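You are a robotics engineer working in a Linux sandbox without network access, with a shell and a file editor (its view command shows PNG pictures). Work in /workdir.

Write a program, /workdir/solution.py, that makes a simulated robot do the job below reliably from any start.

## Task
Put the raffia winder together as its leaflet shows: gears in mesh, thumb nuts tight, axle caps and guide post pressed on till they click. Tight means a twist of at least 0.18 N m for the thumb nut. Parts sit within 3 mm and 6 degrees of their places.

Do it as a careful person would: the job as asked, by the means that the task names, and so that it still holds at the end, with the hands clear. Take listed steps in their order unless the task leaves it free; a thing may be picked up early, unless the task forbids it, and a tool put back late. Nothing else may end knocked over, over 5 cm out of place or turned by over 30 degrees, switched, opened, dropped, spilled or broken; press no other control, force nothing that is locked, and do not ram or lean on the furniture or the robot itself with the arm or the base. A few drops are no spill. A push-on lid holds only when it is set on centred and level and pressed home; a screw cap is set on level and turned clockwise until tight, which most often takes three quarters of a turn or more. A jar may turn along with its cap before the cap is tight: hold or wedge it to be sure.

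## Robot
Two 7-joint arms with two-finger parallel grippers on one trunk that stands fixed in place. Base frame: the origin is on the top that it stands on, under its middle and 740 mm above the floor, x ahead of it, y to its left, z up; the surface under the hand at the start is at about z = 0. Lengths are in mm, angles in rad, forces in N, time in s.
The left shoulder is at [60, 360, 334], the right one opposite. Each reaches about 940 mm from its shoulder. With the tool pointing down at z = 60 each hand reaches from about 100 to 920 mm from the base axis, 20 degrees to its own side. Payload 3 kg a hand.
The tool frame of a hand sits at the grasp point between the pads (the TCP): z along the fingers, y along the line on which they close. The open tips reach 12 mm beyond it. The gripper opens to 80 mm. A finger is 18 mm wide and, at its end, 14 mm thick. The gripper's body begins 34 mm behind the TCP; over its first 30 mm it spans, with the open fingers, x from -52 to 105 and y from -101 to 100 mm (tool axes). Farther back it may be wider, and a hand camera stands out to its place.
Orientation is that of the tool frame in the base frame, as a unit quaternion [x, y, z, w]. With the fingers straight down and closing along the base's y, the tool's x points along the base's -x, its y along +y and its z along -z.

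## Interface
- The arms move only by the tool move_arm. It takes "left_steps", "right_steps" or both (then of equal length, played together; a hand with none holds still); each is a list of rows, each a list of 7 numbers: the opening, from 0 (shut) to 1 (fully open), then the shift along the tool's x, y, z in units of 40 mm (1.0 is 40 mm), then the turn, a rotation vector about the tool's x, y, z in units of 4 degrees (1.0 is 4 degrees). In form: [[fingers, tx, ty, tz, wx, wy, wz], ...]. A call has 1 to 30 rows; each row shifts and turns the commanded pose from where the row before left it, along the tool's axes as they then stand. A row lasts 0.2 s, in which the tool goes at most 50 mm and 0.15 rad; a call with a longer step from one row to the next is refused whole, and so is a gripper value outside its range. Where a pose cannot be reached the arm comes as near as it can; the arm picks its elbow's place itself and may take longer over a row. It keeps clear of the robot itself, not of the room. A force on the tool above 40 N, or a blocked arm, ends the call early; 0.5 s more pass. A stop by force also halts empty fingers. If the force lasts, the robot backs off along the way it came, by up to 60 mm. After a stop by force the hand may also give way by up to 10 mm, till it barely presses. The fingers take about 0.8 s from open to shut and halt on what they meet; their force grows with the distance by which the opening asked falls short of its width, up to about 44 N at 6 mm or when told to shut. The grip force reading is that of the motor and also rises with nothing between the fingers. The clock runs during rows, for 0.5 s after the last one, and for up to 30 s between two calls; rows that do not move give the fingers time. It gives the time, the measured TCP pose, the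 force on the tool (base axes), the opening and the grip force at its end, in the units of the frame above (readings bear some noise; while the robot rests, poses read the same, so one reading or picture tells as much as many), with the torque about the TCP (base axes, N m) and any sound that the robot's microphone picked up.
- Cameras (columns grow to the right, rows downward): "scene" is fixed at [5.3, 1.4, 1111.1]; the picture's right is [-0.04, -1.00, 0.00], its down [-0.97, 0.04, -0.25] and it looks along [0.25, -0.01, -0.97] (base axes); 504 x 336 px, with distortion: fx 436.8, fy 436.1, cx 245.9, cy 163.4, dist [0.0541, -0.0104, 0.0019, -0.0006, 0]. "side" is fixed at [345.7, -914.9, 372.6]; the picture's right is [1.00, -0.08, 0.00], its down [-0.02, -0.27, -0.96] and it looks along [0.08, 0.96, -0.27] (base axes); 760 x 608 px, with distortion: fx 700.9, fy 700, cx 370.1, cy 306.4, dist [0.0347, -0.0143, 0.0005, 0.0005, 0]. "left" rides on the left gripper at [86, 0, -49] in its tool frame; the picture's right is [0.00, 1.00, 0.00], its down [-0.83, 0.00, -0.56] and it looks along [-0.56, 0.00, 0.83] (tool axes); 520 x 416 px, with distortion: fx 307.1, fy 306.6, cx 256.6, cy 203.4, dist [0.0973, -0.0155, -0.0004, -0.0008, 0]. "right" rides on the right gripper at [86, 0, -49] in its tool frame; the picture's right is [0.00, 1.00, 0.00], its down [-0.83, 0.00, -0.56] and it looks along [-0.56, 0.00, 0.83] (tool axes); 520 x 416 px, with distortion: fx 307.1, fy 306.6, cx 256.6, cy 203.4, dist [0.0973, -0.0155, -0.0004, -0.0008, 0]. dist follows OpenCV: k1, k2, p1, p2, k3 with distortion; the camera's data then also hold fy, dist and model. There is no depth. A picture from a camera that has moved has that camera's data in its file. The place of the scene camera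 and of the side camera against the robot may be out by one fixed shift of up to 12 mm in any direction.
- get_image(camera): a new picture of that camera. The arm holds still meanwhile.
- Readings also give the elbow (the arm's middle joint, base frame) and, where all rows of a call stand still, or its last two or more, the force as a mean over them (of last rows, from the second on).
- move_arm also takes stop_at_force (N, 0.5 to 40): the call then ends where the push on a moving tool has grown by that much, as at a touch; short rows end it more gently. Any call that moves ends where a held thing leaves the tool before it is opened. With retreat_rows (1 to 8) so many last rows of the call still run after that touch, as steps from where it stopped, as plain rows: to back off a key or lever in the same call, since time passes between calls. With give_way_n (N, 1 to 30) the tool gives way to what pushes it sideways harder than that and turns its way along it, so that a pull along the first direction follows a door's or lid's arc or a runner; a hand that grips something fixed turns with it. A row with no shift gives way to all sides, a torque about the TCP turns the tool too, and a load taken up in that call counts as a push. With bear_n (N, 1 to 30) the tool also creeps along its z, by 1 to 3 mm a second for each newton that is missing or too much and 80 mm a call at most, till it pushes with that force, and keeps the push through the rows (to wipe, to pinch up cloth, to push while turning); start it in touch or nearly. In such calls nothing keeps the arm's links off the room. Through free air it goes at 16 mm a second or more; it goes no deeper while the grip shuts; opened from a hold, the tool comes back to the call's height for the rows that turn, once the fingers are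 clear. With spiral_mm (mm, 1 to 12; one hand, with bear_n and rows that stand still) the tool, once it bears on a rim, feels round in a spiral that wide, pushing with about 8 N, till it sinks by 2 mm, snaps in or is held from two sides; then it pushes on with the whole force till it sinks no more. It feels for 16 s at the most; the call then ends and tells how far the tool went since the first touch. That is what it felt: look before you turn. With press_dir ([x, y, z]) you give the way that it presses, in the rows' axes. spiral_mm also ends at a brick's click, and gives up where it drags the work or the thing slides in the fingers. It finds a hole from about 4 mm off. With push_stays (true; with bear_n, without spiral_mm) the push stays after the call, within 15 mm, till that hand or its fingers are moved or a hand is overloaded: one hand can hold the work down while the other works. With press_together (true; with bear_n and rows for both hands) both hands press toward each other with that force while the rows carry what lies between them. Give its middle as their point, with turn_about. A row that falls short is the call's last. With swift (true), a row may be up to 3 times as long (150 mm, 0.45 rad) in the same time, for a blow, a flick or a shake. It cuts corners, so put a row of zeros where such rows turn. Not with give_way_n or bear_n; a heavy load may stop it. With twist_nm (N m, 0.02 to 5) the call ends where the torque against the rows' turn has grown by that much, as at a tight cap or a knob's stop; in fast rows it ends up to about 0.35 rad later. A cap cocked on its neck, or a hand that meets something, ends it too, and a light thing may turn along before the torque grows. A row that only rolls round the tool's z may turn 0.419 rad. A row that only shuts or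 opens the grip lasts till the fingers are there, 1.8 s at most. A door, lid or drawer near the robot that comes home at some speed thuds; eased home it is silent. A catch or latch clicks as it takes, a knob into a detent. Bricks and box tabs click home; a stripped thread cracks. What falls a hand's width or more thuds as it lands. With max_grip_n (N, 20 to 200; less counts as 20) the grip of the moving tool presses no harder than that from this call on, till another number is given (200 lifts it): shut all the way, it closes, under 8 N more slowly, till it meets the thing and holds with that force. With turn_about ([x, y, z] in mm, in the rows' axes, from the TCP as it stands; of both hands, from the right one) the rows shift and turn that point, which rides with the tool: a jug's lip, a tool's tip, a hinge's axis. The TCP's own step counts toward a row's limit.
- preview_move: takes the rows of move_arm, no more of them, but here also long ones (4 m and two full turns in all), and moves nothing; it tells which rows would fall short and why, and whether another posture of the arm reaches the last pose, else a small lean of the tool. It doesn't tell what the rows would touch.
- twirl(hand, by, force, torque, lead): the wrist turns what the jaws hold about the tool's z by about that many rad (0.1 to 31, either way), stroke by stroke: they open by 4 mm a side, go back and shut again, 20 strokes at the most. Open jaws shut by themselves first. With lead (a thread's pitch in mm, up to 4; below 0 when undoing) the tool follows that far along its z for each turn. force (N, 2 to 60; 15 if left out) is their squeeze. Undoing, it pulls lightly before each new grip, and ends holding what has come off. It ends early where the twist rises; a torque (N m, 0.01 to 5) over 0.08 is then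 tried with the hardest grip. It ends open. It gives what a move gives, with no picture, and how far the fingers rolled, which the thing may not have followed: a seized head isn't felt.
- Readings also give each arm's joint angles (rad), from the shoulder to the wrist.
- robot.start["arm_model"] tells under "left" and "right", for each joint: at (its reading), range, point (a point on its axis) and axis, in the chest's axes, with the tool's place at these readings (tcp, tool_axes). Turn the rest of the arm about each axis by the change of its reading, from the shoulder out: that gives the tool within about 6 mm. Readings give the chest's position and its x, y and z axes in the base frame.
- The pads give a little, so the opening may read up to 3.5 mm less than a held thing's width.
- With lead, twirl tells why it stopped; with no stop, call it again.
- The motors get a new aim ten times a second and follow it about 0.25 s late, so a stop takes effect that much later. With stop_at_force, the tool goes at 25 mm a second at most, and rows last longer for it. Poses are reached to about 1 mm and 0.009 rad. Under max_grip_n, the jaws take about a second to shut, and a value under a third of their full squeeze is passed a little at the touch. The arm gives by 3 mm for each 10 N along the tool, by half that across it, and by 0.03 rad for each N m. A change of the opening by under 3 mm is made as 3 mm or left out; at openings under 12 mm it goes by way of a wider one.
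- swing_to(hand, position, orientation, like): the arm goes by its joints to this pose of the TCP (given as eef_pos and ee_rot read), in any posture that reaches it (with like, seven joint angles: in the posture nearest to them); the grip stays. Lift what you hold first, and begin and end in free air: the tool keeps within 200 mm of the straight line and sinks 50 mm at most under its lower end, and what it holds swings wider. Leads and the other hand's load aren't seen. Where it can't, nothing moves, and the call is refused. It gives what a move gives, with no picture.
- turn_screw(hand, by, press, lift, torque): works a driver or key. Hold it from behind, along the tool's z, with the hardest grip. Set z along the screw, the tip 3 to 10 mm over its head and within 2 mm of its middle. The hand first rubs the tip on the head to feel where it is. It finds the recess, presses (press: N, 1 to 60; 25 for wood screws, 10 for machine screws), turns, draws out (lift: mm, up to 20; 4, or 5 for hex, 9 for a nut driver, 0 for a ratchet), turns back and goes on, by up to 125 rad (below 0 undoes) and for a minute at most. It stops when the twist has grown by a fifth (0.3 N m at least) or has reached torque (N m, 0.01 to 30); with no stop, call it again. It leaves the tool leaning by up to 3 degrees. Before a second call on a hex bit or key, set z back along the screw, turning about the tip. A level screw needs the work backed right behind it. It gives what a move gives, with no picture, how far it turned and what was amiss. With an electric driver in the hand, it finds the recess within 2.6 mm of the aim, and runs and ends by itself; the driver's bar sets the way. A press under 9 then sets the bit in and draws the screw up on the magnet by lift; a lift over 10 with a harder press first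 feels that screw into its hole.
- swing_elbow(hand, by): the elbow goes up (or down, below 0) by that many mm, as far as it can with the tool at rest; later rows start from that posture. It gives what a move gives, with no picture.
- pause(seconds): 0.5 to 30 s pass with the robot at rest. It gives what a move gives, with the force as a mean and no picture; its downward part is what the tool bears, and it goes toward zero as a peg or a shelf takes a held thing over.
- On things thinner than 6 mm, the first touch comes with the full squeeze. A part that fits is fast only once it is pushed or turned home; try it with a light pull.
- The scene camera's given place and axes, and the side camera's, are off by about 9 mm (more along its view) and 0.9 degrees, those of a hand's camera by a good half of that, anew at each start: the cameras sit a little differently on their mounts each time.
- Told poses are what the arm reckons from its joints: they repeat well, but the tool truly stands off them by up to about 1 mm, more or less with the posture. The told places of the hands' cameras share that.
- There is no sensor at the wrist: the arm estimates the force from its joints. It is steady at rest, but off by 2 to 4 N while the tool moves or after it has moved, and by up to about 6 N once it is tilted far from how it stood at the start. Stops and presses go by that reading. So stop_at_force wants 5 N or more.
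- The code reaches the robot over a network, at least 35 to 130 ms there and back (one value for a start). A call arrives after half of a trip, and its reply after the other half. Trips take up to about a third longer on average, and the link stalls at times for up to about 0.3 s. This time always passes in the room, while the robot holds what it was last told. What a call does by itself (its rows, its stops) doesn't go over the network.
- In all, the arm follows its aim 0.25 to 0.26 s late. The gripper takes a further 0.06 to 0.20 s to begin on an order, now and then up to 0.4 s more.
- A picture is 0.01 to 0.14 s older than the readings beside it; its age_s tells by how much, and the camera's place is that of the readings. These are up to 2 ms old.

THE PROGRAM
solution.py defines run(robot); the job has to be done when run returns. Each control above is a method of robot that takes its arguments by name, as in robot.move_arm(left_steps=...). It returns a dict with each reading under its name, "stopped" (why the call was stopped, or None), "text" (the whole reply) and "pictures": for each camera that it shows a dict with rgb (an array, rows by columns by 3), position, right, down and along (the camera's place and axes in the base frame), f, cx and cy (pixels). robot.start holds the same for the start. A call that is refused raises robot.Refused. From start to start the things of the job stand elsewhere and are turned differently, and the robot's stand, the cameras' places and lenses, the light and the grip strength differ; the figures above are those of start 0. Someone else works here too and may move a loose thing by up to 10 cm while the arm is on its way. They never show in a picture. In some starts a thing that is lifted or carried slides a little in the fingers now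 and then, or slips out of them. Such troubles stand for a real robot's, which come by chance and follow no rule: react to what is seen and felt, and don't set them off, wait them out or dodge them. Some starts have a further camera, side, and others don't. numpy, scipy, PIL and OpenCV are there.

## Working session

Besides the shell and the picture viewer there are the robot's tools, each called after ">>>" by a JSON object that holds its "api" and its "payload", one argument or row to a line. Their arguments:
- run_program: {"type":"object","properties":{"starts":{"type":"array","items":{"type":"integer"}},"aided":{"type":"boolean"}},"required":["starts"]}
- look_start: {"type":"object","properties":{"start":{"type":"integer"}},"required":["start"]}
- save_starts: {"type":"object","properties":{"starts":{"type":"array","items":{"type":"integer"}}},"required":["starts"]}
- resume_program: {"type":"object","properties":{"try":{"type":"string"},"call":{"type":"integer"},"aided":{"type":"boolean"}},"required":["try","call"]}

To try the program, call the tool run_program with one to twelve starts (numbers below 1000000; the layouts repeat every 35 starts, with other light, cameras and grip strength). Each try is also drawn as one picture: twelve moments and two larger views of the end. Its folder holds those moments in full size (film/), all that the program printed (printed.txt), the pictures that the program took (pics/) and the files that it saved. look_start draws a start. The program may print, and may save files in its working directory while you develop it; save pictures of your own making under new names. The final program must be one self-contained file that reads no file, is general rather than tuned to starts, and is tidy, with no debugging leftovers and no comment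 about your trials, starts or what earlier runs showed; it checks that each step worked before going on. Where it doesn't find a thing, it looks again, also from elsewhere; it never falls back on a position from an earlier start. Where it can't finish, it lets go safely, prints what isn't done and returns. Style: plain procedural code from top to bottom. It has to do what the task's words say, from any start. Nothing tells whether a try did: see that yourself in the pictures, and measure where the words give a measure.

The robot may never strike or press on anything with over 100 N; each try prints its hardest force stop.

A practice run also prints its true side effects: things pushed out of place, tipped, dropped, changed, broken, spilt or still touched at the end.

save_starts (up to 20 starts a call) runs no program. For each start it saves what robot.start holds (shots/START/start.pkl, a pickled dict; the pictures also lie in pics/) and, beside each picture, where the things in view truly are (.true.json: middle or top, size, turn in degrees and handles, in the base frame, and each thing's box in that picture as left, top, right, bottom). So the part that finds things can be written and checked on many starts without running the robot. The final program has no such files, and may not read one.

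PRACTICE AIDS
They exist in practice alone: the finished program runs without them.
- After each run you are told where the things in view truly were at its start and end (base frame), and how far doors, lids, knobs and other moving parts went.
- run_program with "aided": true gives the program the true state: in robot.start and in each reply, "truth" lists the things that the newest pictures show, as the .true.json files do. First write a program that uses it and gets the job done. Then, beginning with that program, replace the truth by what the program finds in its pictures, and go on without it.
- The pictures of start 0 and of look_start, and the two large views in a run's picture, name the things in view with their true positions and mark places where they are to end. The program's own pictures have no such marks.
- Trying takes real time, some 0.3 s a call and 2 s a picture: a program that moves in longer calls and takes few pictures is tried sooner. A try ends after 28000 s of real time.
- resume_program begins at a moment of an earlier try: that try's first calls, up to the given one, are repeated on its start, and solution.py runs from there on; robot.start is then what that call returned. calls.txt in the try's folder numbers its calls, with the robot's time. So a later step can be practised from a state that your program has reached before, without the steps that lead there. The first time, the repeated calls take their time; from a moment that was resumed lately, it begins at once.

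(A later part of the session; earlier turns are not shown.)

```bash
cd /workdir; cat src/d_motion.py src/e_map.py
```

```text
# ------------------------------------------------------------------------------- room for the arm

def other_hand(hand):
    return HANDS[1 - HANDS.index(hand)]


def tool_axes(yaw, tilt=0, roll=0):
    """The fingers point down; a positive tilt lifts the camera, and a roll lifts one finger."""
    return turn(z=yaw) @ turn(x=roll) @ turn(y=tilt) * [-1, 1, -1]


def to_polar(hand, tool):
    """Bearing and distance from the shoulder, height, and the tool's yaw from that bearing, tilt and roll."""
    out = tool[0] - SHOULDER[hand]
    bearing = np.degrees(np.arctan2(out[1], out[0]))
    yaw, roll, tilt = Rotation.from_matrix(tool[1] * [-1, 1, -1]).as_euler('ZXY', degrees=True)
    middle = WRIST_MIDDLE * SIDE[hand]
    return np.array([bearing, np.hypot(*out[:2]), tool[0][2], wrap(yaw - bearing - middle) + middle, tilt, roll])


def from_polar(hand, polar):
    bearing, distance, height, yaw, tilt, roll = polar
    return SHOULDER[hand] * [1, 1, 0] + turn(z=bearing) @ [distance, 0, height], tool_axes(bearing + yaw, tilt, roll)


def forearm(hand, tool):
    """Points from the wrist to the raised elbow, and the wrist's distance from the shoulder."""
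    flange = placed(tool, [0, 0, -207])
    wrist = flange + 88 * tool[1] @ unit(local((flange, tool[1]), SHOULDER[hand]) * [1, 1, 0])
    span, along = np.linalg.norm(wrist - SHOULDER[hand]), unit(wrist - SHOULDER[hand])
    foot = (327 ** 2 - 393 ** 2 + span ** 2) / (2 * span)
    elbow = SHOULDER[hand] + foot * along + np.sqrt(max(327 ** 2 - foot ** 2, 0)) * unit(UP - along * along[2])
    return np.vstack([flange, wrist + np.outer([0, 0.2, 0.4, 0.7, 1], elbow - wrist)]), span


def strain(hand, tool):
    """How awkward a pose is for the arm; infinite where it is out of reach."""
    _, distance, _, yaw, tilt, _ = to_polar(hand, tool)
    span, twist = forearm(hand, tool)[1], abs(yaw - WRIST_MIDDLE * SIDE[hand])
    crowding = 230 / np.linalg.norm((tool[0] - SHOULDER[other_hand(hand)])[:2])
    hunch = 224 / np.linalg.norm((placed(tool, [0, 0, -125]) - SHOULDER[hand])[:2])
    limits = np.array([twist / WRIST_RANGE, crowding, span / SPANS[1], SPANS[0] / span, hunch])
    askew = abs(tilt * np.sin(np.radians(yaw))) * (400 / distance) ** 2
    cost = (askew / 20) ** 2 + (yaw / 250) ** 2 + limits ** [8, 8, 8, 16, 40] @ [1, 1, 2, 3, 4]
    return cost if limits.max() < 1 else np.inf


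@functools.cache
def surface(kind):
    """Points spread over a thing, in its own frame."""
    if kind == 'wall':
        return mesh([0], range(-1000, 1001, 40), range(20, 701, 40))
    if kind == 'leaflet':
        front = np.outer(np.linspace(0, 306, 30), LEAFLET_SLOPE)
        profile = np.vstack([front, line(front[-1], [215, 0, 0], 10)[0]])
        return (profile[:, None] + mesh([0], np.linspace(-209, 209, 31), [2])).reshape(-1, 3)
    points = []
    for x, y, bottom, top, radius in solids(kind):
        step = max(8, radius / 2.5)
        points += [ring(x, y, z, radius, int(8 + radius / 2))[0] for z in np.arange(top, bottom, -1.5 * step)]
        points += [ring(x, y, top, r, int(4 + r / 2))[0] for r in np.arange(radius - step, 0, -step)]
    points += [ring(*mark, 8)[0] for mark in SHAPES[kind].get('rings', [])]
    points += [[[0, y, top]] for y, (_, top) in PINS.items() if kind == 'base']
    for _, top, half_x, half_y in SHAPES[kind].get('blocks', []):
        points.append(mesh(*[np.linspace(-half, half, int(2 + half / 5)) for half in (half_x, half_y)], [top]))
    return np.vstack(points)


def cloud_of(things):
    """The points of all the things, and the number of the thing that each belongs to."""
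    clouds = [placed(thing['pose'], surface(thing['kind'])) for thing in things]
    return np.vstack(clouds), np.repeat(np.arange(len(clouds)), [len(cloud) for cloud in clouds])


def box_gaps(points, boxes):
    """How far each point lies from the nearest of the boxes."""
    x, y, z = points.T[..., None]
    beyond = np.array([np.maximum(boxes[:, 0] - x, x - boxes[:, 1]), np.maximum(boxes[:, 2] - y, y - boxes[:, 3]),
                       np.maximum(z - boxes[:, 4], -200 - z)])
    return np.sqrt((np.maximum(beyond, 0) ** 2).sum(0).min(1))


def gaps(hand, tool, opening, cloud, below=1, load=None):
    """How far the arm and its load stay from each thing, and last from the table.

    Whatever lies more than `below` under the fingertips and the load doesn't count.
    """
    points, owners = cloud
    fingers = FINGER_BOXES + np.array([0, 0, 1, 1, 0]) * opening / 2
    boxes = np.vstack([BODY_BOXES, fingers, fingers[:, [0, 1, 3, 2, 4]] * [1, 1, -1, -1, 1]])
    corners = placed(tool, np.stack([boxes[:, [i, j, 4]] for i in (0, 1) for j in (2, 3)], 1))[..., 2].min(1)
    carried = load and compose(tool, load['grip'])
    lowest = min(corners.min(), carried[0][2] if load else np.inf)
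    near = (points[:, 2] > lowest - below) & (np.abs(points - placed(tool, [0, 0, -90])).max(1) < 190)
    found = box_gaps(local(tool, points[near]), boxes)
    if load:
        under = np.maximum(carried[0][2] - points[near, 2], 0)
        found = np.minimum(found, np.hypot(beside(load['kind'], carried, points[near]), under))
    result = np.full(owners[-1] + 2, 99.0)
    np.minimum.at(result, owners[near], found)
    high = (points[:, 2] > 110) & (np.abs(points[:, :2] - SHOULDER[hand][:2]).max(1) > 80)
    np.minimum.at(result, owners[high], cdist(points[high], forearm(hand, tool)[0]).min(1) - 68)
    result[-1] = corners[:len(BODY_BOXES)].min()
    return result


def pose_cost(hand, tool, opening, cloud):
    """How awkward and how cramped a pose is; infinite where it won't do."""
    cost = strain(hand, tool)
    if cost == np.inf:
        return cost
    room = gaps(hand, tool, opening, cloud)
    return cost + (30 / room ** 2).sum() if room.min() > 0.5 else np.inf


def leg_between(hand, first, last):
    """Closely spaced poses on an arc round the shoulder."""
    bearing, outward, rise, yaw, tilt, roll = last - first
    length = np.linalg.norm([np.radians(bearing) * max(first[1], last[1]), outward, rise])
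    count = int(np.ceil(max(length / 23, np.linalg.norm([bearing + yaw, tilt, roll]) / 4) - 0.02))
    return [from_polar(hand, first + (last - first) * (i + 1) / count) for i in range(count)]


def routes(hand, start, goal, opening, cloud, load):
    """Clear ways from one pose up, across and down to another, the lowest first."""
    first, last = to_polar(hand, start), to_polar(hand, goal)
    floor = 65 + max(TIPS + 5, start[0][2] - placed(start, load['grip'][0])[2] if load else 0)
    heights = sorted({max(height, floor, first[2], last[2]) for height in (0, 130, 170, 210, 260, 320, 400)})
    for margin, height, distance in itertools.product((15, 4), heights, (None, 430, 340)):
        ends = [np.array([end[0], end[1], height, *end[3:]]) for end in (first, last)]
        detour = [np.array([end[0], distance, *end[2:]]) for end in ends if distance]
        corners = [first, ends[0], *detour, ends[1], last]
        legs = [leg_between(hand, a, b) for a, b in zip(corners, corners[1:])]
        checks = [(pose, margin) for leg in legs[1:-1] for pose in leg] + [(pose, 2) for pose in legs[0] + legs[-1]]
        if all(SPANS[0] - 6 < forearm(hand, pose)[1] < SPANS[1] + 6 for pose, _ in checks) and all(
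                gaps(hand, pose, opening, cloud, room, load).min() > room for pose, room in checks):
            yield [pose for leg in legs for pose in leg[::-2][::-1] + leg[-1:]] + [goal]


# ----------------------------------------------------------------------------------------- moving

def call(control, **arguments):
    """Calls one of the robot's controls and keeps the readings."""
    reply = getattr(state['robot'], control)(**arguments)
    state['reading'] = {**state['reading'], **reply}
    state['clicked'] |= any(sound in str(reply.get('heard')) for sound in ('snap', 'click'))
    return reply


def tool_pose(hand):
    reading = state['reading']
    return np.array(reading[hand + '_eef_pos'], float), Rotation.from_quat(reading[hand + '_ee_rot']).as_matrix()


def grip_width(hand):
    return state['reading'][hand + '_grip_width']


def all_things(*without):
    return [thing for thing in state['fixed'] + state['fitted'] + state['loose']
            if not any(thing is other for other in without)]


def rows_along(hand, poses, step):
    """The rows that lead from the tool's pose through the poses, at most `step` long each."""
    rows, start = [], tool_pose(hand)
    for end in poses:
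        shift, spin = end[0] - start[0], turn_vector(start[1].T @ end[1])
        count = int(max(np.linalg.norm(shift), np.linalg.norm(spin) / 0.175) / step) + 1
        for i in range(count):
            axes = start[1] @ turn(*spin * i / count)
            rows.append([state['opening'][hand] / 80, *(shift @ axes / count / 40), *(spin / count / 4)])
        start = end
    return np.array(rows).tolist()


def move(hand, poses, step=48, rest=0, **options):
    """Moves the tool through the poses and rests for some rows; gives the last reply."""
    rows = rows_along(hand, poses, step) + [[state['opening'][hand] / 80, 0, 0, 0, 0, 0, 0]] * rest
    for first in range(0, len(rows), 30):
        reply = call('move_arm', **{hand + '_steps': rows[first:first + 30]}, **options)
        if reply['stopped']:
            break
    load = state['load'][hand]
    if load and grip_width(hand) < SHAPES[load['kind']]['hold'][0] / 2:
        state['load'][hand] = None
        state['last seen'][load['kind']] = tool_pose(hand)[0] * [1, 1, 0]
        raise Slip(f'the {load["kind"]} slipped from the fingers')
    return reply


def set_opening(hand, opening, **options):
    state['opening'][hand] = opening
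    move(hand, [], rest=1, **options)


def travel(hand, goal, opening=None):
    """Takes the tool to a pose in free air by a clear way; tells whether it got there."""
    width = max(grip_width(hand), opening or 0)
    ways = routes(hand, tool_pose(hand), goal, width, cloud_of(all_things()), state['load'][hand])
    for poses in itertools.islice(ways, 4):
        outline_rows = rows_along(hand, poses[::-1 - len(poses) // 26][::-1], 1000)
        if 'every row is in reach' in call('preview_move', **{hand + '_steps': outline_rows})['text']:
            state['opening'][hand] = state['opening'][hand] if opening is None else opening
            state['parked'][hand] = False
            if move(hand, poses, rest=1)['stopped']:
                raise Trouble(f'the {hand} arm was stopped on its way')
            if np.linalg.norm(forearm(hand, goal)[0][-1] - state['reading'][hand + '_elbow']) > 90:
                call('swing_elbow', hand=hand, by=300)
            return np.linalg.norm(tool_pose(hand)[0] - goal[0]) < 5
    return False


def settle(hand, goal):
    """Takes out what is left between the tool's pose and the goal."""
    for _ in range(2):
        position, axes = tool_pose(hand)
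        if np.linalg.norm((goal[0] - position)[:2]) > 0.8 or np.linalg.norm(turn_vector(axes.T @ goal[1])) > 0.4:
            move(hand, [goal], step=15, rest=1)


def park(hand):
    """Takes an arm out of the other one's way."""
    for bearing in (55, 35, 15, -5, -25):
        for distance, height in ((400, 330), (340, 420)):
            goal = from_polar(hand, [SIDE[hand] * bearing, distance, height, 0, 0, 0])
            if not state['parked'][hand] and gaps(hand, goal, 80, cloud_of(all_things())).min() > 45:
                state['parked'][hand] = travel(hand, goal)


def look(hand):
    """A new view from a hand's camera."""
    view = make_view(call('get_image', camera=hand)['pictures'][hand], opening=grip_width(hand))
    view.update(hand=hand, tool=compose(view['told'], inverse(state['mount'][hand])))
    return corrected(view, state['fix'][hand])


def viewpoint(target, distance, yaw, tilt=0):
    """The tool pose from which the hand's camera has the target in the middle of its picture."""
    axes = tool_axes(yaw, tilt)
    return target - axes @ (CAMERA_PLACE + distance * CAMERA_LOOK), axes


def look_from(hand, poses):
    """A view from the first of the poses that the hand gets to, or None."""
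    cloud = cloud_of(all_things())
    for pose in poses:
        if strain(hand, pose) < np.inf and gaps(hand, pose, 80, cloud, 15).min() > 15:
            park(other_hand(hand))
            if travel(hand, pose):
                return look(hand)
    return None


# ------------------------------------------------------------------------ keeping track of things

def loose(kind):
    """The loose parts of a kind that are known, the surest first and no more than there can be."""
    fitted = sum(part['kind'] == kind for part in state['fitted'])
    parts = sorted((part for part in state['loose'] if part['kind'] == kind), key=lambda part: -part['score'])
    return parts[:LOOSE.get(kind, 1) - fitted]


def missing(kind):
    held = [load for load in state['load'].values() if load]
    return LOOSE.get(kind, 1) - len(loose(kind)) - sum(part['kind'] == kind for part in state['fitted'] + held)


def forget(part):
    for name in ('loose', 'fitted'):
        state[name] = [other for other in state[name] if other is not part]
    state['last seen'][part['kind']] = part['pose'][0] * [1, 1, 0]


def on_free_table(place):
    """Whether a place lies in the kit's part of the table, and not under the base, the guard or the stand."""
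    x, y, _ = local(state['kit']['right'], place)
    return -400 < x < WALL[0] and abs(y) < 580 and all(
        beside(thing['kind'], thing['pose'], place) for thing in all_things() if thing['kind'] in ('base', 'guard', 'stand'))


def take_in(view):
    """Brings the list of loose parts up to date with a view."""
    eye = view['camera'][0]
    for part in [part for part in state['loose'] if part['kind'] in LOOSE]:
        others = all_things(part)
        if edges_in(view, part['kind'], part['pose'], others)[2] > 0.8:
            pose, score = examine(view, part['kind'], part['pose'], others)
            nearer = np.linalg.norm(eye - pose[0]) < max(230, np.linalg.norm(part['eye'] - pose[0]))
            still_there = part['score'] > SURE and np.linalg.norm(pose[0] - part['pose'][0]) < 2
            if nearer and score < DOUBTFUL - 0.15 * still_there:
                forget(part)
            elif nearer or score > part['score']:
                part.update(pose=pose, score=max(score, part['score']), eye=eye)
    parts = [part for part in state['loose'] if part['kind'] in LOOSE]
    for thing in sightings(view, [kind for kind in LOOSE if loose(kind) or missing(kind)], all_things(*parts)):
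        if on_free_table(thing['pose'][0]) and not any(
                part['kind'] == thing['kind'] and explained(thing, part) for part in parts):
            parts.append(thing)
    state['loose'] = [part for part in state['loose'] if part['kind'] not in LOOSE] + without_rivals(parts)
    state['loose'] = [part for part in state['loose']
                      if part['score'] > SURE + 0.1 or any(part is other for other in loose(part['kind']))]


def view_of(target, distance, yaws=(0, 40, -40, 80, -80)):
    """A view of a place on the table, by whichever hand gets there."""
    for hand in sorted(HANDS, key=lambda hand: np.linalg.norm(target - SHOULDER[hand])):
        bearing = to_polar(hand, upright(target))[0]
        view = look_from(hand, [viewpoint(target, distance, bearing + yaw, tilt)
                                for yaw in yaws for tilt in (28, 42, 12, 55)])
        if view:
            return view
    return None


def search_for(kinds):
    """Looks closely at doubtful parts, round where missing ones were last seen, and then all over the table."""
    last = [state['last seen'][kind] for kind in kinds if missing(kind) and kind in state['last seen']]
    grid = placed(state['kit']['right'], mesh([-260, -30, 220], [-420, -210, 0, 210, 420], [0]))
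    places = last + sorted(grid, key=lambda place: np.linalg.norm(place - last[0]) if last else place[1])
    looked_at = []
    while True:
        doubtful = [part for kind in kinds for part in loose(kind)
                    if part['score'] < SURE and all(part is not other for other in looked_at)]
        if doubtful:
            looked_at.append(doubtful[0])
            view = view_of(doubtful[0]['pose'][0], 200)
        elif places and any(missing(kind) for kind in kinds):
            view = view_of(places.pop(0), 300)
        else:
            return
        if view:
            take_in(view)


def set_kit(kit, leaflet):
    state['kit'] = dict.fromkeys(HANDS, kit)
    state['fixed'] = fixtures(kit, leaflet)
    state['loose'] = [dict(kind=kind, pose=compose(kit, upright(place)), score=1)
                      for kind, place in (('guard', GUARD_REST), ('post', POST_STAND))]


def survey():
    """Finds the base and the leaflet, calibrates the hand cameras and lists the loose parts."""
    kit, _ = find_base([make_view(state['robot'].start['pictures']['scene'])], [380, 0], 400, range(-88, 90, 4))
    set_kit(kit, compose(kit, upright([150, 0, 0])))
    places = placed(kit, [[170, 340, 0], [-150, 370, 0], [-130, 130, 0], [-130, -130, 0], [-150, -370, 0], [170, -340, 0]])
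    views = [view for view in (view_of(place, 390) for place in places) if view]
    kit, match = find_base(views, kit[0], 60, yaw_of(kit[1]) + np.arange(-6, 7))
    if match < 0.4:
        raise Trouble('the base is not to be seen')
    set_kit(kit, find_leaflet(views, kit))
    kits = {}
    for hand in HANDS[::-1]:
        state['fix'][hand], kits[hand], close = calibrate_hand(hand, kit)
        views += close
    views = [corrected(view, state['fix'][view['hand']]) for view in views]
    set_kit(kits['right'], find_leaflet(views, kits['right']))
    state['kit'] = kits
    for view in views:
        take_in(view)
    search_for(list(LOOSE))


def calibrate_hand(hand, kit):
    """Looks at the base from several sides; gives the camera's fix, the kit's pose and the views."""
    views = []
    for yaw, along in ((-90, 0), (-45, -40), (0, -110), (0, 110), (45, 40), (90, 0)):
        poses = [viewpoint(placed(kit, [0, y, 30]), distance, yaw_of(kit[1]) + yaw, tilt)
                 for y in (along, along + 70 * SIDE[hand], along - 70 * SIDE[hand])
                 for distance, tilt in ((235, 0), (260, 12))]
        views.append(look_from(hand, poses))
    views = [view for view in views if view]
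    fix, kit, match = calibrate(views, kit) if len(views) >= 3 else (None, None, 0)
    if match < 0.4:
        raise Trouble(f'the {hand} camera does not make out the base')
    return fix, kit, views
```

```bash
cd /workdir; cat src/f_parts.py src/g_steps.py
```

```text
# ------------------------------------------------------------------------------- handling one part

def opening_for(kind):
    return 80 if kind == 'guard' else min(SHAPES[kind]['hold'][0] + 12, 80)


def grips_of(part, tilts):
    """Tool poses from which a part can be gripped, each with a cost."""
    height = SHAPES[part['kind']]['hold'][1]
    if part['kind'] == 'guard':
        rolls = (0, 4, 8) if part['pose'][0][2] > 10 else (0,)
        for along, yaw, roll, off in mesh(range(-42, 43, 7), (90, -90), rolls, (0, 8, 15)):
            tool = [-off, along, height + TIPS - (22 + off / 2) * np.sin(np.radians(roll))], turn(y=-roll) @ tool_axes(yaw)
            yield compose(part['pose'], tool), (along / 40) ** 2 + roll / 4 + off / 15
        return
    for (tilt, off), yaw in itertools.product([(tilt, 0) for tilt in tilts] + [(0, -4), (0, 4), (tilts[-1], 4)], range(0, 360, 15)):
        axes, middle = tool_axes(yaw, tilt), np.array([off - 5 * np.sin(np.radians(tilt)), 0, 8])
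        lowest = min(axes[2] @ ([x, 0, TIPS] - middle) for x in (-9, 9))
        yield (part['pose'][0] + (height - lowest) * UP - axes @ middle, axes), (tilt / 22) ** 2 + abs(off) / 4


def grip_between(tool, part):
    """The part's pose in the tool's frame once the fingers have centred it."""
    position, axes = compose(inverse(tool), part['pose'])
    return position * [1, 0, 1], axes


def backed_off(tool, distance=60):
    return shifted(tool, distance * unit(UP - tool[1][:, 2]))


def tool_at(seat, grip, lowest=0):
    """The tool's pose for a part on its seat, or above that if the tool may go no lower."""
    tool = compose(seat, inverse(grip))
    return shifted(tool, UP * max(0, lowest - tool[0][2]))


def seat_options(hand, kind, grip, job, cloud, known):
    """The job's seats that this grip reaches, with their costs, the cheapest first."""
    options = []
    for seat in job['seats']:
        tool = tool_at(seat, grip, job['lowest'])
        key = hand, *np.round(tool[0]), *np.round(tool[1].flat, 2)
        if key not in known:
            known[key] = pose_cost(hand, tool, opening_for(kind) - 4, cloud)
            known[key] += sum(pose_cost(hand, (tool[0], turn(z=swing) @ tool[1]), opening_for(kind), cloud) / 4
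                              for swing in job.get('swing', ()))
        options.append((known[key], seat))
    return sorted((option for option in options if option[0] < np.inf), key=lambda option: option[0])


def grip_options(part, tilts, without=()):
    """The hands and tool poses that can take a part, with their costs, the cheapest first."""
    cloud, options = cloud_of(all_things(*without)), []
    for tool, cost in grips_of(part, tilts):
        for hand in HANDS:
            tried = any(hand == other and np.linalg.norm(pose[0] - tool[0]) < 12
                        and np.linalg.norm(turn_vector(pose[1].T @ tool[1])) < 20 for other, pose in state['no good'])
            if not tried and strain(hand, backed_off(tool)) < np.inf:
                options.append((cost + pose_cost(hand, tool, opening_for(part['kind']), cloud), hand, tool))
    return sorted((option for option in options if option[0] < np.inf), key=lambda option: option[0])


def direct_plan(part, job, without=()):
    """The cost, hand and tool pose of the best grip that takes a part straight to its seat."""
    cloud, known, best = cloud_of(all_things(part, *without)), {}, (np.inf, None, None)
    for cost, hand, tool in grip_options(part, job['tilts'], without):
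        cost += 0.4 * state['parked'][hand]
        if cost < best[0]:
            seats = seat_options(hand, part['kind'], grip_between(tool, part), job, cloud, known)
            if seats and cost + seats[0][0] < best[0]:
                best = cost + seats[0][0], hand, tool
    return best


def pick_up(part, hand, tool):
    """Looks at a part from nearby, grips it and lifts it; tells whether it is in the hand."""
    kind, before = part['kind'], part['pose']
    park(other_hand(hand))
    if not travel(hand, backed_off(tool), opening_for(kind)):
        state['no good'].append((hand, tool))
        return False
    view = look(hand)
    take_in(view)
    if kind not in LOOSE:
        part['pose'], match = fit_pose([view], kind, before, np.array([2, 2, 0.2, 0, 0, 1]), all_things(part))
    tool = shifted(tool, part['pose'][0] - before[0])
    if all(other is not part for other in state['loose']) or pose_cost(
            hand, tool, opening_for(kind), cloud_of(all_things())) == np.inf:
        return False
    touched = move(hand, [backed_off(tool, 40), tool], step=5, rest=1, stop_at_force=10)['stopped']
    if np.linalg.norm(tool_pose(hand)[0] - tool[0]) < (2.5 if touched else 5):
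        set_opening(hand, 0, max_grip_n=20 if kind in SOFT else 200)
        if -5 < grip_width(hand) - SHAPES[kind]['hold'][0] < 2:
            forget(part)
            state['load'][hand] = dict(kind=kind, grip=grip_between(tool_pose(hand), part))
        else:
            set_opening(hand, opening_for(kind))
    move(hand, [backed_off(tool)], step=20)
    return bool(state['load'][hand])


def check_grip(hand, view):
    """Looks whether the held part has slid or turned in the fingers; gives the match of its outline."""
    load, tool = state['load'][hand], view['tool']
    kind, before = load['kind'], compose(tool, load['grip'])
    frame, yaw_freedom = turn(z=to_polar(hand, tool)[[0, 3]].sum()), 3 * ('period' in SHAPES[kind])
    pose, match = fit_pose([view], kind, before, np.array([0.05, 0.1, 0.05, 0, 0, yaw_freedom]), frame=frame)
    slid, _ = search_pose([view], kind, pose, mesh([0], [0], np.arange(-12, 2, 0.5)))
    slid, slid_match = fit_pose([view], kind, slid, np.array([0.3, 0.1, 2, 0, 1, yaw_freedom]), frame=frame)
    if slid_match > match + 0.15 and np.linalg.norm(slid[0] - pose[0]) > 2:
        pose, match = slid, slid_match
    load['grip'] = compose(inverse(tool), pose)
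    return match


def let_go(hand, clear_of):
    """Opens the fingers and lifts them above the given height; gives the part as it was left."""
    load = state['load'][hand]
    part = dict(kind=load['kind'], pose=compose(tool_pose(hand), load['grip']), score=1, eye=tool_pose(hand)[0])
    state['load'][hand] = None
    set_opening(hand, opening_for(part['kind']) - 4)
    tool = tool_pose(hand)
    move(hand, [shifted(tool, UP * max(45, clear_of + 30 - tool[0][2]))], step=20, rest=1)
    return part


def spot_job(kind, spot, cloud):
    """The job of standing a part on a place of the table, turned any way that leaves room round it."""
    seats = [upright(spot, yaw) for yaw in range(0, 360, 15)]
    return dict(seats=[seat for seat in seats if beside(kind, seat, cloud[0]).min() > 20], lowest=0)


def best_spot(part, hand, grip, toward, cost_after):
    """The cost and the job of standing a part on the free place that best suits what is to come."""
    kind, cloud = part['kind'], cloud_of(all_things(part))
    spots = mesh(range(120, 561, 20), range(-500, 501, 20), [0])
    room = cdist(spots[:, :2], cloud[0][:, :2]).min(1) + 1
    detour = cdist(spots, [part['pose'][0], toward]).sum(1) / 250
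    options = []
    for i in np.argsort(detour + (70 / room) ** 2):
        if len(options) < 12 and room[i] > 40 and on_free_table(spots[i]) and all(
                np.linalg.norm(spots[i] - job['seats'][0][0]) > 55 for _, job in options):
            job = spot_job(kind, spots[i], cloud)
            for cost, seat in seat_options(hand, kind, grip, job, cloud, {})[:1]:
                options.append((detour[i] / 2 + cost + cost_after(dict(part, pose=seat)), job))
    return min(options, key=lambda option: option[0], default=(np.inf, None))


def set_down(hand, job):
    """Stands the held part on a free place of the table."""
    load = state['load'][hand]
    for _, seat in seat_options(hand, load['kind'], load['grip'], job, cloud_of(all_things()), {})[:4]:
        if travel(hand, shifted(tool_at(seat, load['grip']), 30 * UP)):
            check_grip(hand, look(hand))
            move(hand, [shifted(tool_at(seat, load['grip']), -2 * UP)], step=4, stop_at_force=7)
            part = let_go(hand, height_of(load['kind']))
            state['loose'].append(dict(part, pose=upright(part['pose'][0] * [1, 1, 0], yaw_of(part['pose'][1]))))
            return
    raise Trouble(f'the {load["kind"]} cannot be set down')


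def aside_plan(part, toward, cost_after):
    """The cost, hand, tool pose and job of the best way to stand a part elsewhere on the table."""
    options, best = grip_options(part, ALL_TILTS), (np.inf, None, None, None)
    for hand in HANDS:
        for cost, _, tool in [option for option in options if option[1] == hand][:1]:
            if cost + 3 < best[0]:
                spot_cost, job = best_spot(part, hand, grip_between(tool, part), toward, cost_after)
                best = min(best, (cost + spot_cost, hand, tool, job), key=lambda plan: plan[0])
    return best


def clear_away(part, place):
    """The plan that takes a part well away from a place."""
    return aside_plan(part, part['pose'][0], lambda moved: (90 / (beside(moved['kind'], moved['pose'], place) + 1)) ** 4)


def next_move(kind, job):
    """The part to pick up next for a job, the hand, its pose, and the job of setting it down on the way, if any.

    A part that no grip takes straight to its seat goes by way of the table; one that is hemmed in is freed first.
    """
    plans = [(*direct_plan(part, job), None, part) for part in loose(kind)]
    for part in loose(kind):
        if min(plan[0] for plan in plans) > GOOD_PLAN:
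            plans.append((*aside_plan(part, job['seats'][0][0], lambda moved: direct_plan(moved, job, [part])[0]), part))
    for part in loose(kind):
        for other in state['loose']:
            if min(plan[0] for plan in plans) > 2 * GOOD_PLAN and other is not part and other['kind'] != 'post' and \
                    beside(other['kind'], other['pose'], part['pose'][0]) < 110:
                for freed, _, _ in grip_options(part, ALL_TILTS, [other])[:1]:
                    cost, *plan = clear_away(other, part['pose'][0])
                    plans.append((cost + freed + 3, *plan, other))
    cost, hand, tool, aside, part = min(plans, key=lambda plan: plan[0])
    if cost == np.inf:
        raise Trouble(f'the {kind} cannot be gripped')
    return part, hand, tool, aside


def fetch(kind, job):
    """Gets a part into a hand, in a grip that suits its seat; gives the hand."""
    for _ in range(10):
        if not loose(kind):
            search_for([kind])
        if not loose(kind):
            raise Trouble(f'no {kind} is to be seen')
        part, hand, tool, aside = next_move(kind, job)
        if pick_up(part, hand, tool):
            if not aside:
                return hand
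            set_down(hand, aside)
    raise Trouble(f'the {kind} does not stay in the fingers')


# ------------------------------------------------------------------------------ fitting the parts

def job_for(place, height, yaws=range(0, 360, 15), along=None, **more):
    """Where a part is to sit: on the pin at this place of the base, its underside at this height."""
    seats = [compose(state['kit']['right'], upright([0, place if along is None else along, height], yaw)) for yaw in yaws]
    top = PINS[place][1] if place in PINS else 18
    return {'seats': seats, 'tip': top, 'entry': top, 'lowest': top - PALM_ROOM, 'tilts': (0, 12, 25), **more}


def bring_over(hand, job):
    """Takes the held part to just above its pin and measures part and base there; gives the seat, or None."""
    load = state['load'][hand]
    for _, seat in seat_options(hand, load['kind'], load['grip'], job, cloud_of(all_things()), {})[:5]:
        seat = compose(state['kit'][hand], compose(inverse(state['kit']['right']), seat))
        lift = UP * (job['tip'] + 14 - seat[0][2])
        if travel(hand, compose(shifted(seat, lift), inverse(load['grip']))):
            view = look(hand)
            check_grip(hand, view)
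            held = dict(kind=load['kind'], pose=compose(view['tool'], load['grip']))
            kit, _ = fit_pose([view], 'base', state['kit'][hand], np.array([0.5, 0.5, 0.2, 0, 0, 0.1]),
                              state['fitted'] + state['loose'] + [held])
            return compose(kit, compose(inverse(state['kit'][hand]), seat))
    return None


def underside(hand):
    return placed(tool_pose(hand), state['load'][hand]['grip'][0])[2]


def lower(hand, seat, job):
    """Feels the held part down its pin, circling on the tip and turning on teeth or a square; tells if it is down."""
    grip, twists, spirals = state['load'][hand]['grip'], list(job.get('twists', ())), [2.5, 4]
    above = compose(shifted(seat, UP * (job['entry'] + 4 - seat[0][2])), inverse(grip))
    move(hand, [above], step=12, rest=1)
    settle(hand, above)
    depth = tool_at(seat, grip, job['lowest'] + 1.5)[0][2]
    while tool_pose(hand)[0][2] > depth + 3:
        tool = tool_pose(hand)
        move(hand, [shifted(tool, UP * (depth - 1.5 - tool[0][2]))], step=3, stop_at_force=14)
        part = compose(tool_pose(hand), grip)
        if tool_pose(hand)[0][2] < depth + 3:
            break
        if part[0][2] < job['entry'] - 4 and twists:
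            lifted = [shifted(part, 3 * UP), (part[0] + 3 * UP, turn(z=twists.pop(0)) @ seat[1])]
            move(hand, [compose(pose, inverse(grip)) for pose in lifted], step=12, rest=1)
        elif spirals:
            move(hand, [], rest=2, bear_n=9, spiral_mm=spirals.pop(0), press_dir=(-UP @ tool[1]).tolist())
        else:
            move(hand, [shifted(tool_pose(hand), UP * (job['tip'] + 14 - underside(hand)))], step=10)
            return False
    return True


def rolls(opening, *angles):
    """Rows that only roll the tool; positive angles are clockwise from above."""
    return [[opening / 80, 0, 0, 0, 0, 0, angle / 4] for angle in angles]


def screw(hand, seat):
    """Spins a thumb nut down with a light grip, then turns it with a firm one until the twist stops it twice running."""
    end = seat[0] + UP * (TIPS - 2), turn(z=-48) @ tool_pose(hand)[1]
    set_opening(hand, 34)
    move(hand, [end])
    stroke = rolls(34, 0, -24, -24, -24, -24) + rolls(22.5, 0, 24, 24, 24, 24)
    for spins in (8, 1, 1, 1, 1, 2, 2):
        for _ in range(spins):
            call('move_arm', **{hand + '_steps': 3 * stroke})
        stops = 0
        for _ in range(2):
            call('move_arm', **{hand + '_steps': rolls(34, 0, -24, -24, 0, 0, 6, 6, 0) + rolls(0, 0, 0, 0)})
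            reply = call('move_arm', **{hand + '_steps': rolls(0, *[3] * 12)}, twist_nm=TIGHT)
            stops += 'torque' in str(reply['stopped']) and grip_width(hand) > 20
            left_over = turn_vector(tool_pose(hand)[1].T @ end[1])[2]
            call('move_arm', **{hand + '_steps': rolls(34, 0, 0, left_over / 3, left_over / 3, left_over / 3)})
        if stops == 2:
            return
    raise Trouble('a thumb nut does not get tight')


def press(hand, seat):
    """Presses the held cap or post on, the second time harder, until it clicks."""
    for force in (22, 34):
        if not state['clicked']:
            move(hand, [shifted(tool_pose(hand), -20 * UP)], step=2, stop_at_force=force)
            move(hand, [], rest=2)


def push_home(hand, top):
    """Presses on the top of a cap or the post with the shut fingertips until it clicks."""
    above = top + UP * (TIPS + 20), tool_pose(hand)[1]
    set_opening(hand, 0)
    for _ in range(2):
        if not state['clicked']:
            move(hand, [above], step=20, rest=1)
            move(hand, [shifted(above, -42 * UP)], step=4, stop_at_force=39)
            move(hand, [above], step=10)
    move(hand, [shifted(above, 25 * UP)], step=20)
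    set_opening(hand, 40)


def on_pin(view, kind, seat):
    """The pose at which a view shows a part on its pin, and the match of its outline there."""
    yaws = yaw_trials(kind) if 'teeth' in SHAPES[kind] else [0]
    pose, _ = search_pose([view], kind, seat, mesh([0], [0], range(-3, 16)), yaws, all_things())
    freedom = np.array([0.4, 0.4, 2, 0, 0, 4 * ('period' in SHAPES[kind])])
    return fit_pose([view], kind, pose, freedom, all_things())


def confirm(hand, kind, seat):
    """Looks whether a part sits on its seat, if need be also from elsewhere, and lists it as fitted if so."""
    for yaws in (None, (0, 40, -40), (-80, 80, -40)):
        view = view_of(seat[0], 220, yaws) if yaws else look(hand)
        pose, match = on_pin(view, kind, seat) if view else (seat, 0)
        if match > 0.15 and abs(pose[0][2] - seat[0][2]) < 2.5:
            state['fitted'].append(dict(kind=kind, pose=pose, score=match))
            return True
    return False


def put_back(hand):
    """Stands the held part on the nearest free place of the table."""
    load = state['load'][hand]
    part = dict(kind=load['kind'], pose=compose(tool_pose(hand), load['grip']))
    set_down(hand, best_spot(part, hand, load['grip'], part['pose'][0], lambda moved: 0)[1])


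def install(kind, job):
    """One attempt to take a part from the table to its seat; tells whether it sits there."""
    hand = fetch(kind, job)
    state['clicked'] = False
    for _ in range(2):
        seat = bring_over(hand, job)
        if seat and lower(hand, seat, job):
            break
    else:
        put_back(hand)
        return False
    if 'finish' in job:
        job['finish'](hand, seat)
    part = let_go(hand, max(job['tip'], seat[0][2] + height_of(kind)))
    seat = upright(seat[0] - UP * job.get('sinks', 0), yaw_of(part['pose'][1]))
    if job.get('finish') is press and not state['clicked']:
        push_home(hand, seat[0] + UP * height_of(kind))
        if not state['clicked']:
            raise Trouble(f'the {kind} does not click')
    return confirm(hand, kind, seat)


def fit(kind, job):
    """Fits a part, beginning anew if it jams or is lost on the way."""
    for _ in range(5):
        try:
            if install(kind, job):
                return
        except Slip as slip:
            print(f'Looking for it again: {slip}.')
    raise Trouble(f'the {kind} does not get to its seat')


def yaw_on_base(kind):
    part = next(part for part in state['fitted'] if part['kind'] == kind)
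    return yaw_of(state['kit']['right'][1].T @ part['pose'][1])


def meshing_yaws(kind, neighbour):
    """The yaws at which a gear's gaps take the teeth of the gear before it."""
    own, other = (360 / SHAPES[gear]['teeth'] for gear in (kind, neighbour))
    phase = (yaw_on_base(neighbour) + 90) / other
    return 90 + (0.5 - phase + np.arange(SHAPES[kind]['teeth'])) * own


def job_of(kind, place):
    if kind in ('bush', 'spool'):
        return job_for(place, 18)
    if kind == 'small gear':
        return job_for(place, 28, [90, -90])
    if kind == 'middle gear':
        return job_for(place, 28, meshing_yaws(kind, 'small gear'), twists=(2.5, -2.5, 5, -5, 7.5, -7.5, 10, -10))
    if kind == 'large gear':
        yaws = [yaw for yaw in meshing_yaws(kind, 'middle gear') if abs(wrap(yaw, 90)) <= 9]
        return job_for(place, 28, yaws, twists=(2, -2, 4, -4, 6, -6, 8, -8))
    if kind == 'pillar':
        return job_for(place, 18, entry=52.5)
    if kind == 'guard':
        return job_for(place, 46, [0], along=-53, entry=52.5, lowest=0)
    if kind == 'nut':
        return job_for(place, 58, tilts=(0,), swing=(-48, 48), finish=screw, sinks=6)
    if kind == 'wheel':
        return job_for(place, 53.7, [-90 + wrap(yaw_on_base('large gear'), 90)], twists=(2, -2, 4, -4, 6, -6))
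    if kind == 'reel':
        return job_for(place, 53.5, entry=126, twists=(12, 24, 36, 48, 60, 72, 84))
    if kind == 'core':
        return job_for(place, 59, entry=106)
    if kind == 'flange':
        return job_for(place, 107)
    if kind == 'cap':
        return job_for(place, PINS[place][1] - 8, tilts=(0,), lowest=0, finish=press, sinks=4.5)
    return job_for(place, 4, tilts=(0,), entry=13, finish=press, sinks=4)


STEPS = [('bush', TALL_AXLE), ('bush', SHORT_AXLE), ('bush', MEDIUM_AXLE), ('small gear', TALL_AXLE),
         ('middle gear', SHORT_AXLE), ('large gear', MEDIUM_AXLE), ('pillar', NEAR_STUD), ('pillar', FAR_STUD),
         ('guard', TALL_AXLE), ('nut', FAR_STUD), ('nut', NEAR_STUD), ('wheel', MEDIUM_AXLE), ('reel', TALL_AXLE),
         ('core', TALL_AXLE), ('flange', TALL_AXLE), ('cap', TALL_AXLE), ('cap', MEDIUM_AXLE), ('spool', WOODEN_PIN),
         ('post', POST_HOLE)]


def begin(robot):
    state.clear()
    state.update({'robot': robot, 'reading': robot.start, 'fitted': [], 'last seen': {}, 'no good': [], 'mount': {},
                  'fix': dict.fromkeys(HANDS, np.zeros(6)), 'opening': dict.fromkeys(HANDS, 80), 'clicked': False,
                  'load': dict.fromkeys(HANDS), 'parked': dict.fromkeys(HANDS, False)})
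    for hand in HANDS:
        state['mount'][hand] = compose(inverse(tool_pose(hand)), make_view(robot.start['pictures'][hand])['told'])


def withdraw(hand):
    """Leaves a hand empty and clear of the work."""
    try:
        if state['load'][hand]:
            put_back(hand)
        park(hand)
    except (Trouble, state['robot'].Refused) as trouble:
        print(f'The {hand} hand stays where it is: {trouble}.')


def run(robot):
    begin(robot)
    try:
        survey()
        for kind, place in STEPS:
            fit(kind, job_of(kind, place))
        print('The winder is put together.')
    except (Trouble, robot.Refused) as trouble:
        print(f'Stopped: {trouble}. Not fitted:', ', '.join(kind for kind, _ in STEPS[len(state['fitted']):]))
    for hand in HANDS:
        withdraw(hand)
```

```bash
cd /workdir; cat dev.py; echo -----; cat mk.py; echo -----; cat tv.py; echo ----; cat pr.sh; echo ----; cat ed.py; echo ----; cat sim.py; echo; ls runs | tail -30
```

```text
# DEV ONLY
import pickle, base64, traceback, time
np.set_printoptions(suppress=True, precision=1, linewidth=200)
DEV = dict(n=0, log=[], tag='', cpu=0)
NAME={'brass bush':'bush','hand wheel':'wheel','card core':'core','top flange':'flange','small raffia spool':'spool','thumb nut':'nut','gear guard':'guard'}
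def say(*a): print(f'[{DEV["n"]}]', *a)
def _wrap(name, after=None, before=None):
    f = globals().get(name)
    if f is None: return
    def g(*a, **k):
        pre = before(*a, **k) if before else None
        r = f(*a, **k)
        if after: after(r, pre, *a, **k)
        return r
    globals()[name] = g
def _truth(kind, near):
    T = DEV.get('truth') or []
    T = T['things'] if isinstance(T, dict) else T
    L = [x for x in T if NAME.get(x['name'], x['name']) == kind]
    if not L: return None
    x = min(L, key=lambda x: np.linalg.norm(np.array(x['centre']) - near))
    return x
def _err(kind, pose):
    x = _truth(kind, pose[0])
    if x is None: return ''
    c = placed(pose, [0, 0, height_of(kind) / 2])
    s = f'err {c - np.array(x["centre"])} tilt {x["tilt"]}'
    if 'period' in SHAPES[kind]:
        s += f' yawerr {wrap(yaw_of(pose[1]) - x["yaw"] - (11.25 if kind == "middle gear" else 90 if kind == "guard" else 0), 360 / SHAPES[kind].get("teeth", 2 if kind=="guard" else 4)):.1f}'
    return s
def _call(r, pre, control, **k):
    DEV['n'] += 1
    if control == 'get_image':
        DEV['truth'] = r.get('truth')
        DEV['log'].append(dict(name=f'{DEV["n"]} {DEV["tag"]}', hand=k['camera'], pic=r['pictures'][k['camera']], truth=r.get('truth'),
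                               r={a: b for a, b in state['reading'].items() if a != 'pictures'},
                               state=pickle.dumps({a: b for a, b in state.items() if a not in ('robot', 'reading')})))
    elif control == 'preview_move':
        if 'every row' not in r['text']: say('PREVIEW', r['text'][:160].replace('\n', ' '))
    else:
        extra = [l for l in r['text'].split('\n') if not l.startswith(('left_', 'right_', 't:', 'chest', 'left joints', 'right joints', 'stop', 'truth'))]
        h = k.get('hand') or ('left' if 'left_steps' in k else 'right')
        if r['stopped'] or extra or DEV.get('verbose'):
            say(' ', control[:5], h[0], tool_pose(h)[0], 'F', np.array(r[h + '_force']), 'Mz', r[h + '_moment'][2], 'w', r[h + '_grip_width'], '|', (r['stopped'] or '')[11:95], '|', ' '.join(extra)[:300])
        if abs(r[h + '_joint angles'][2]) > 0.9 and abs(DEV.get('q3' + h, 0)) <= 0.9: say('ELBOW', h, np.array(r[h + '_joint angles']), r[h + '_elbow'])
        DEV['q3' + h] = r[h + '_joint angles'][2]
def _d(h, t):
    c = to_polar(h, t); return f'{h[0]}{c[1]:.0f} y{c[3]:.0f} t{c[4]:.0f} ro{c[5]:.0f}'
_wrap('call', _call)
_wrap('pick_up', lambda r, pre, part, hand, tool: say('pick', part['kind'], part['pose'][0], _d(hand, tool), 'score', round(part['score'], 2), r, 'w', grip_width(hand), _err(part['kind'], part['pose'])))
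def _cg(r, pre, hand, view):
    load = state['load'][hand]
    if not load: return
    say('grip', np.round(r, 2), 'moved', load['grip'][0] - pre[0], turn_vector(load['grip'][1] @ pre[1].T), _err(load['kind'], compose(view['tool'], load['grip'])))
_wrap('check_grip', _cg, lambda hand, view: state['load'][hand]['grip'])
_wrap('bring_over', lambda r, pre, hand, job: say('over', _d(hand, tool_pose(hand)), *(('seat', r[0], 'shift', (r[0] - job['seats'][0][0])) if r else ('NONE',))))
_wrap('lower', lambda r, pre, hand, seat, job: say('lowered', r, round(underside(hand), 1), 'off', (placed(tool_pose(hand), state['load'][hand]['grip'][0]) - seat[0])[:2]))
def _conf(r, pre, hand, kind, seat):
    say('confirm', r, 'seat yaw', round(yaw_of(seat[1]), 1))
_wrap('on_pin', lambda r, pre, view, kind, seat: say('on pin', r[0][0] - seat[0], 'yaw', round(yaw_of(r[0][1]), 1), 'match', round(r[1], 2), _err(kind, r[0])))
_wrap('confirm', _conf)
_wrap('set_down', lambda r, pre, hand, job: say('set down', state['loose'][-1]['pose'][0]))
_wrap('search_for', None, lambda kinds: say('search', [k for k in kinds if missing(k) > 0], [(p['kind'], round(p['score'], 2)) for p in state['loose'] if p['score'] < SURE]))
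_wrap('calibrate_hand', lambda r, pre, hand, kit: say('calib', hand, r[0], r[1][0], round(yaw_of(r[1][1]), 2), len(r[2])))
_wrap('survey', lambda r, pre: say('survey', 'leaflet', [local(state['kit']['right'], f['pose'][0]) for f in state['fixed'] if f['kind'] == 'leaflet'], ' '.join(f'{p["kind"]}:{p["score"]:.2f}' for p in state['loose'])))
def _save(i):
    pickle.dump(dict({a: b for a, b in state.items() if a not in ('robot', 'reading')}, n=DEV['n'], i=i), open(f'state_{i}.pkl', 'wb'))
def _fit_before(kind, *a):
    i = len(state['fitted']); _save(i); DEV['tag'] = kind
    say('=====', i, kind, 't', state['reading']['t'])
    if i >= UNTIL: raise KeyboardInterrupt
_wrap('fit', None, _fit_before)
_run = run
def run(robot):
    global survey, STEPS
    if RESUME:
        saved = pickle.loads(base64.b64decode(RESUME))
        DEV['n'] = saved.pop('n'); STEPS = STEPS[saved.pop('i'):]
        survey = lambda: state.update(saved)
        def _begin(robot): state.update(robot=robot, reading=robot.start, clicked=False)
        globals()['begin'] = _begin
    try:
        _run(robot)
    except KeyboardInterrupt:
        pass
    except Exception:
        print(traceback.format_exc()[-1500:])
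    finally:
        say('end t', state['reading']['t'], 'cpu', round(time.process_time()))
        pickle.dump(DEV['log'], open('log.pkl', 'wb'))
-----
# python mk.py [until] [run_dir step] ; extra.py is appended when present and EXTRA=1
import sys,os,base64,pickle
src=''.join(open('src/'+f).read() for f in sorted(os.listdir('src')) if f.endswith('.py'))
if sys.argv[1:2]==['final']: open('solution.py','w').write(src); sys.exit()
until=int(sys.argv[1]) if len(sys.argv)>1 else 99
res=''
if len(sys.argv)>3:
    b=open(f'runs/{sys.argv[2]}/state_{sys.argv[3]}.pkl','rb').read();res=base64.b64encode(b).decode();print('resume at call',pickle.loads(b)['n'])
extra=open('extra.py').read() if os.environ.get('EXTRA') else ''
open('solution.py','w').write(src+extra+open('dev.py').read()+f'\nUNTIL={until}\nRESUME={res!r}\n'+("DEV['verbose']=1\n" if os.environ.get('V') else ''))
-----
import os,pickle,json,time,sys
exec(''.join(open('src/'+f).read() for f in sorted(os.listdir('src')) if f.endswith('.py')))
from mont import mont
np.set_printoptions(suppress=True,precision=2,linewidth=200)
def truth(s):
    return json.load(open(f'shots/{s%35}/pics/000_scene.true.json'))['things']
def truekit(s):
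    g=[x for x in truth(s) if x['name']=='gear guard'][0];R=turn(z=g['yaw']+90)
    return np.array([*g['centre'][:2],0])-R@[115,0,0],R
def toolpose(r,h): return np.array(r[h+'_eef_pos'],float),Rotation.from_quat(r[h+'_ee_rot']).as_matrix()
def lview(l):
    h=l['hand']
    v=make_view(l['pic']) if h=='scene' else make_view(l['pic'],toolpose(l['r'],h),l['r'][h+'_grip_width'])
    v['rgb']=l['pic']['rgb'];v['name']=l['name'];v['hand']=h;return v
def draw(v,X,scale=1,col=(0,255,0),im=None):
    if im is None: im=cv2.resize(v['rgb'],None,fx=scale,fy=scale,interpolation=cv2.INTER_CUBIC)
    for u in project(v,X): cv2.circle(im,(int(round((u[0]+.5)*scale-.5)),int(round((u[1]+.5)*scale-.5))),int(scale>1.4),col,-1)
    return im
def drawthing(v,kind,pose,scale=1,im=None,col=(0,255,0)):
    return draw(v,placed(pose,edges_in(v,kind,pose)[0]),scale,col,im)
NAME={'brass bush':'bush','hand wheel':'wheel','card core':'core','top flange':'flange','small raffia spool':'spool','thumb nut':'nut','gear guard':'guard'}
def trueparts(T):
    out=[]
    for x in T:
        k=NAME.get(x['name'],x['name'])
        if k in SHAPES: out.append(dict(kind=k,pose=upright([*x['centre'][:2],x['foot_top_z'][0]],x['yaw']+(11.25 if k=='middle gear' else 90 if k=='guard' else 0)),tilt=x['tilt']))
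    return out
def loadlog(run): return pickle.load(open(f'runs/{run}/log.pkl','rb'))
def sview(l,final=None):
    """view as the program saw it, with state restored"""
    state.clear(); state.update(pickle.loads(l['state'])); state['reading']=l['r']
    if final: state['fix']=final['fix']
    h=l['hand']; v=make_view(l['pic'],opening=l['r'][h+'_grip_width']); v['tool']=compose(v['told'],inverse(state['mount'][h]))
    v=corrected(v,state['fix'][h]); v['rgb']=l['pic']['rgb']; v['name']=l['name']; v['hand']=h; return v
def nview(run,l):
    """view with state restored and the camera calibrated anew"""
    F=pickle.load(open('fix24.pkl','rb'));s=int(run.split('start')[1])
    if not run.startswith('024'): return sview(l)
    v=sview(l,dict(fix={h:F[s,h][0] for h in HANDS}));state['kit']={h:F[s,h][1] for h in HANDS};return v
def crop(v,im,centre,scale,half=110):
    u=(project(v,np.array(centre))*scale).astype(int);h=int(half*scale)
    im=np.pad(im,((h,h),(h,h),(0,0)));u=np.clip(u,0,[im.shape[1]-2*h,im.shape[0]-2*h]);return im[u[1]:u[1]+2*h,u[0]:u[0]+2*h]
def nearest_truth(l,kind,pos):
    T=l['truth'];T=T['things'] if isinstance(T,dict) else T or []
    T=[x for x in T if NAME.get(x['name'],x['name'])==kind]
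    return min(T,key=lambda x:np.linalg.norm(np.array(x['centre'])-pos)) if T else None
----
f=runs/$1/dev.txt; [ -f $f ] || f=runs/$1/printed.txt
sed 's/the force on the tool changed by as much as was asked[^|]*/FORCE /; s/move_ //; s/ | *| *$//; s/ | $//; s/row [0-9]* ([a-z]* hand): //; s/it sank and bears again[^|]*/SANK /; s/the [a-z]* tool went since the first touch/went/; s/  */ /g; s/\[ /[/g' $f | grep -v 'swing .*out of reach' | cut -c1-${2:-170}
----
def sub(f,old,new):
    s=open('/workdir/src/'+f).read(); assert old in s,(f,old); open('/workdir/src/'+f,'w').write(s.replace(old,new))
def between(f,a,b,new):
    s=open('/workdir/src/'+f).read(); i=s.index(a); j=s.index(b,i) if b else len(s); open('/workdir/src/'+f,'w').write(s[:i]+new+s[j:])
----
# offline planner check on the true layouts
from tv import *
def setup(s):
    k=truekit(s)
    state.clear()
    state.update({'fitted': [], 'last seen': {}, 'no good': [],'load': dict.fromkeys(HANDS), 'parked': dict.fromkeys(HANDS, False)})
    set_kit(k,compose(k,upright([float(os.environ.get('LX',170)),0,0])))
    P=[dict(p,score=1,eye=UP) for p in trueparts(truth(s)) if p['kind']!='guard']
    state['loose']+=P
def describe(h,t): 
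    c=to_polar(h,t);return f'{h[0]}{c[1]:.0f} y{c[3]:.0f}'+(f' t{c[4]:.0f}' if abs(c[4])>1 else '')+(f' ro{c[5]:.0f}' if abs(c[5])>1 else '')
def simulate(s,verbose=False):
    setup(s);out=[];t0=time.time();cur={}
    for kind,place in STEPS:
        if not loose(kind):
            if 'gear' in kind: state['fitted'].append(dict(kind=kind,pose=job_for(place,28)['seats'][0]))
            continue
        job=job_of(kind,place);note=''
        try:
            for it in range(4):
                part,hand,tool,aside=next_move(kind,job)
                grip=grip_between(tool,part);forget(part);k=part['kind']
                j=aside or job
                c,seat=seat_options(hand,k,grip,j,cloud_of(all_things()),{})[0]
                goal=compose(shifted(seat,UP*(30 if aside else job['tip']+14-seat[0][2])),inverse(grip))
                way=next(routes(hand,backed_off(tool),goal,SHAPES[k]['hold'][0],cloud_of(all_things()),dict(kind=k,grip=grip)),None)
                if not aside: break
                note+=f' via[{k} {describe(hand,tool)} > {describe(hand,goal)} d{np.linalg.norm(seat[0]-part["pose"][0]):.0f}{"" if way else " NOROUTE"}]'
                state['loose'].append(dict(part,pose=seat))
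            else: raise Trouble('loop')
        except Trouble as e:
            part=loose(kind)[0]
            out.append(f'{kind} FAIL {e} {local(state["kit"]["left"],part["pose"][0])[:2].round()} {note}');forget(part);state['fitted'].append(dict(kind=kind,pose=job['seats'][0]));continue
        cost=pose_cost(hand,tool,opening_for(kind),cloud_of(all_things()))+c
        line_=f'{kind} {cost:.1f} {describe(hand,tool)} -> {describe(hand,tool_at(seat,grip,job["lowest"]))}'+(f' H {max(p[0][2] for p in way):.0f}' if way else ' NOROUTE')+note
        if verbose or cost>4.5 or not way: out.append(line_)
        elif note: out.append(kind+note)
        state['fitted'].append(dict(kind=kind,pose=seat))
    print(s,f'{time.time()-t0:.0f}s',('\n   ' if verbose else ' | ').join(out),flush=True)
if __name__=='__main__':
    for s in sys.argv[2:]: simulate(int(s),sys.argv[1]=='v')

008_start18
008_start28
008_start4
009_start0
010_start0
011_start0
012_start0
013_start0
014_start0
015_start0
016_start0
017_start0
018_start0
019_start0
020_start0
021_start0
022_start0
023_start0
024_start1
024_start10
024_start11
024_start12
024_start2
024_start3
024_start4
024_start5
024_start6
024_start7
024_start8
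024_start9
```

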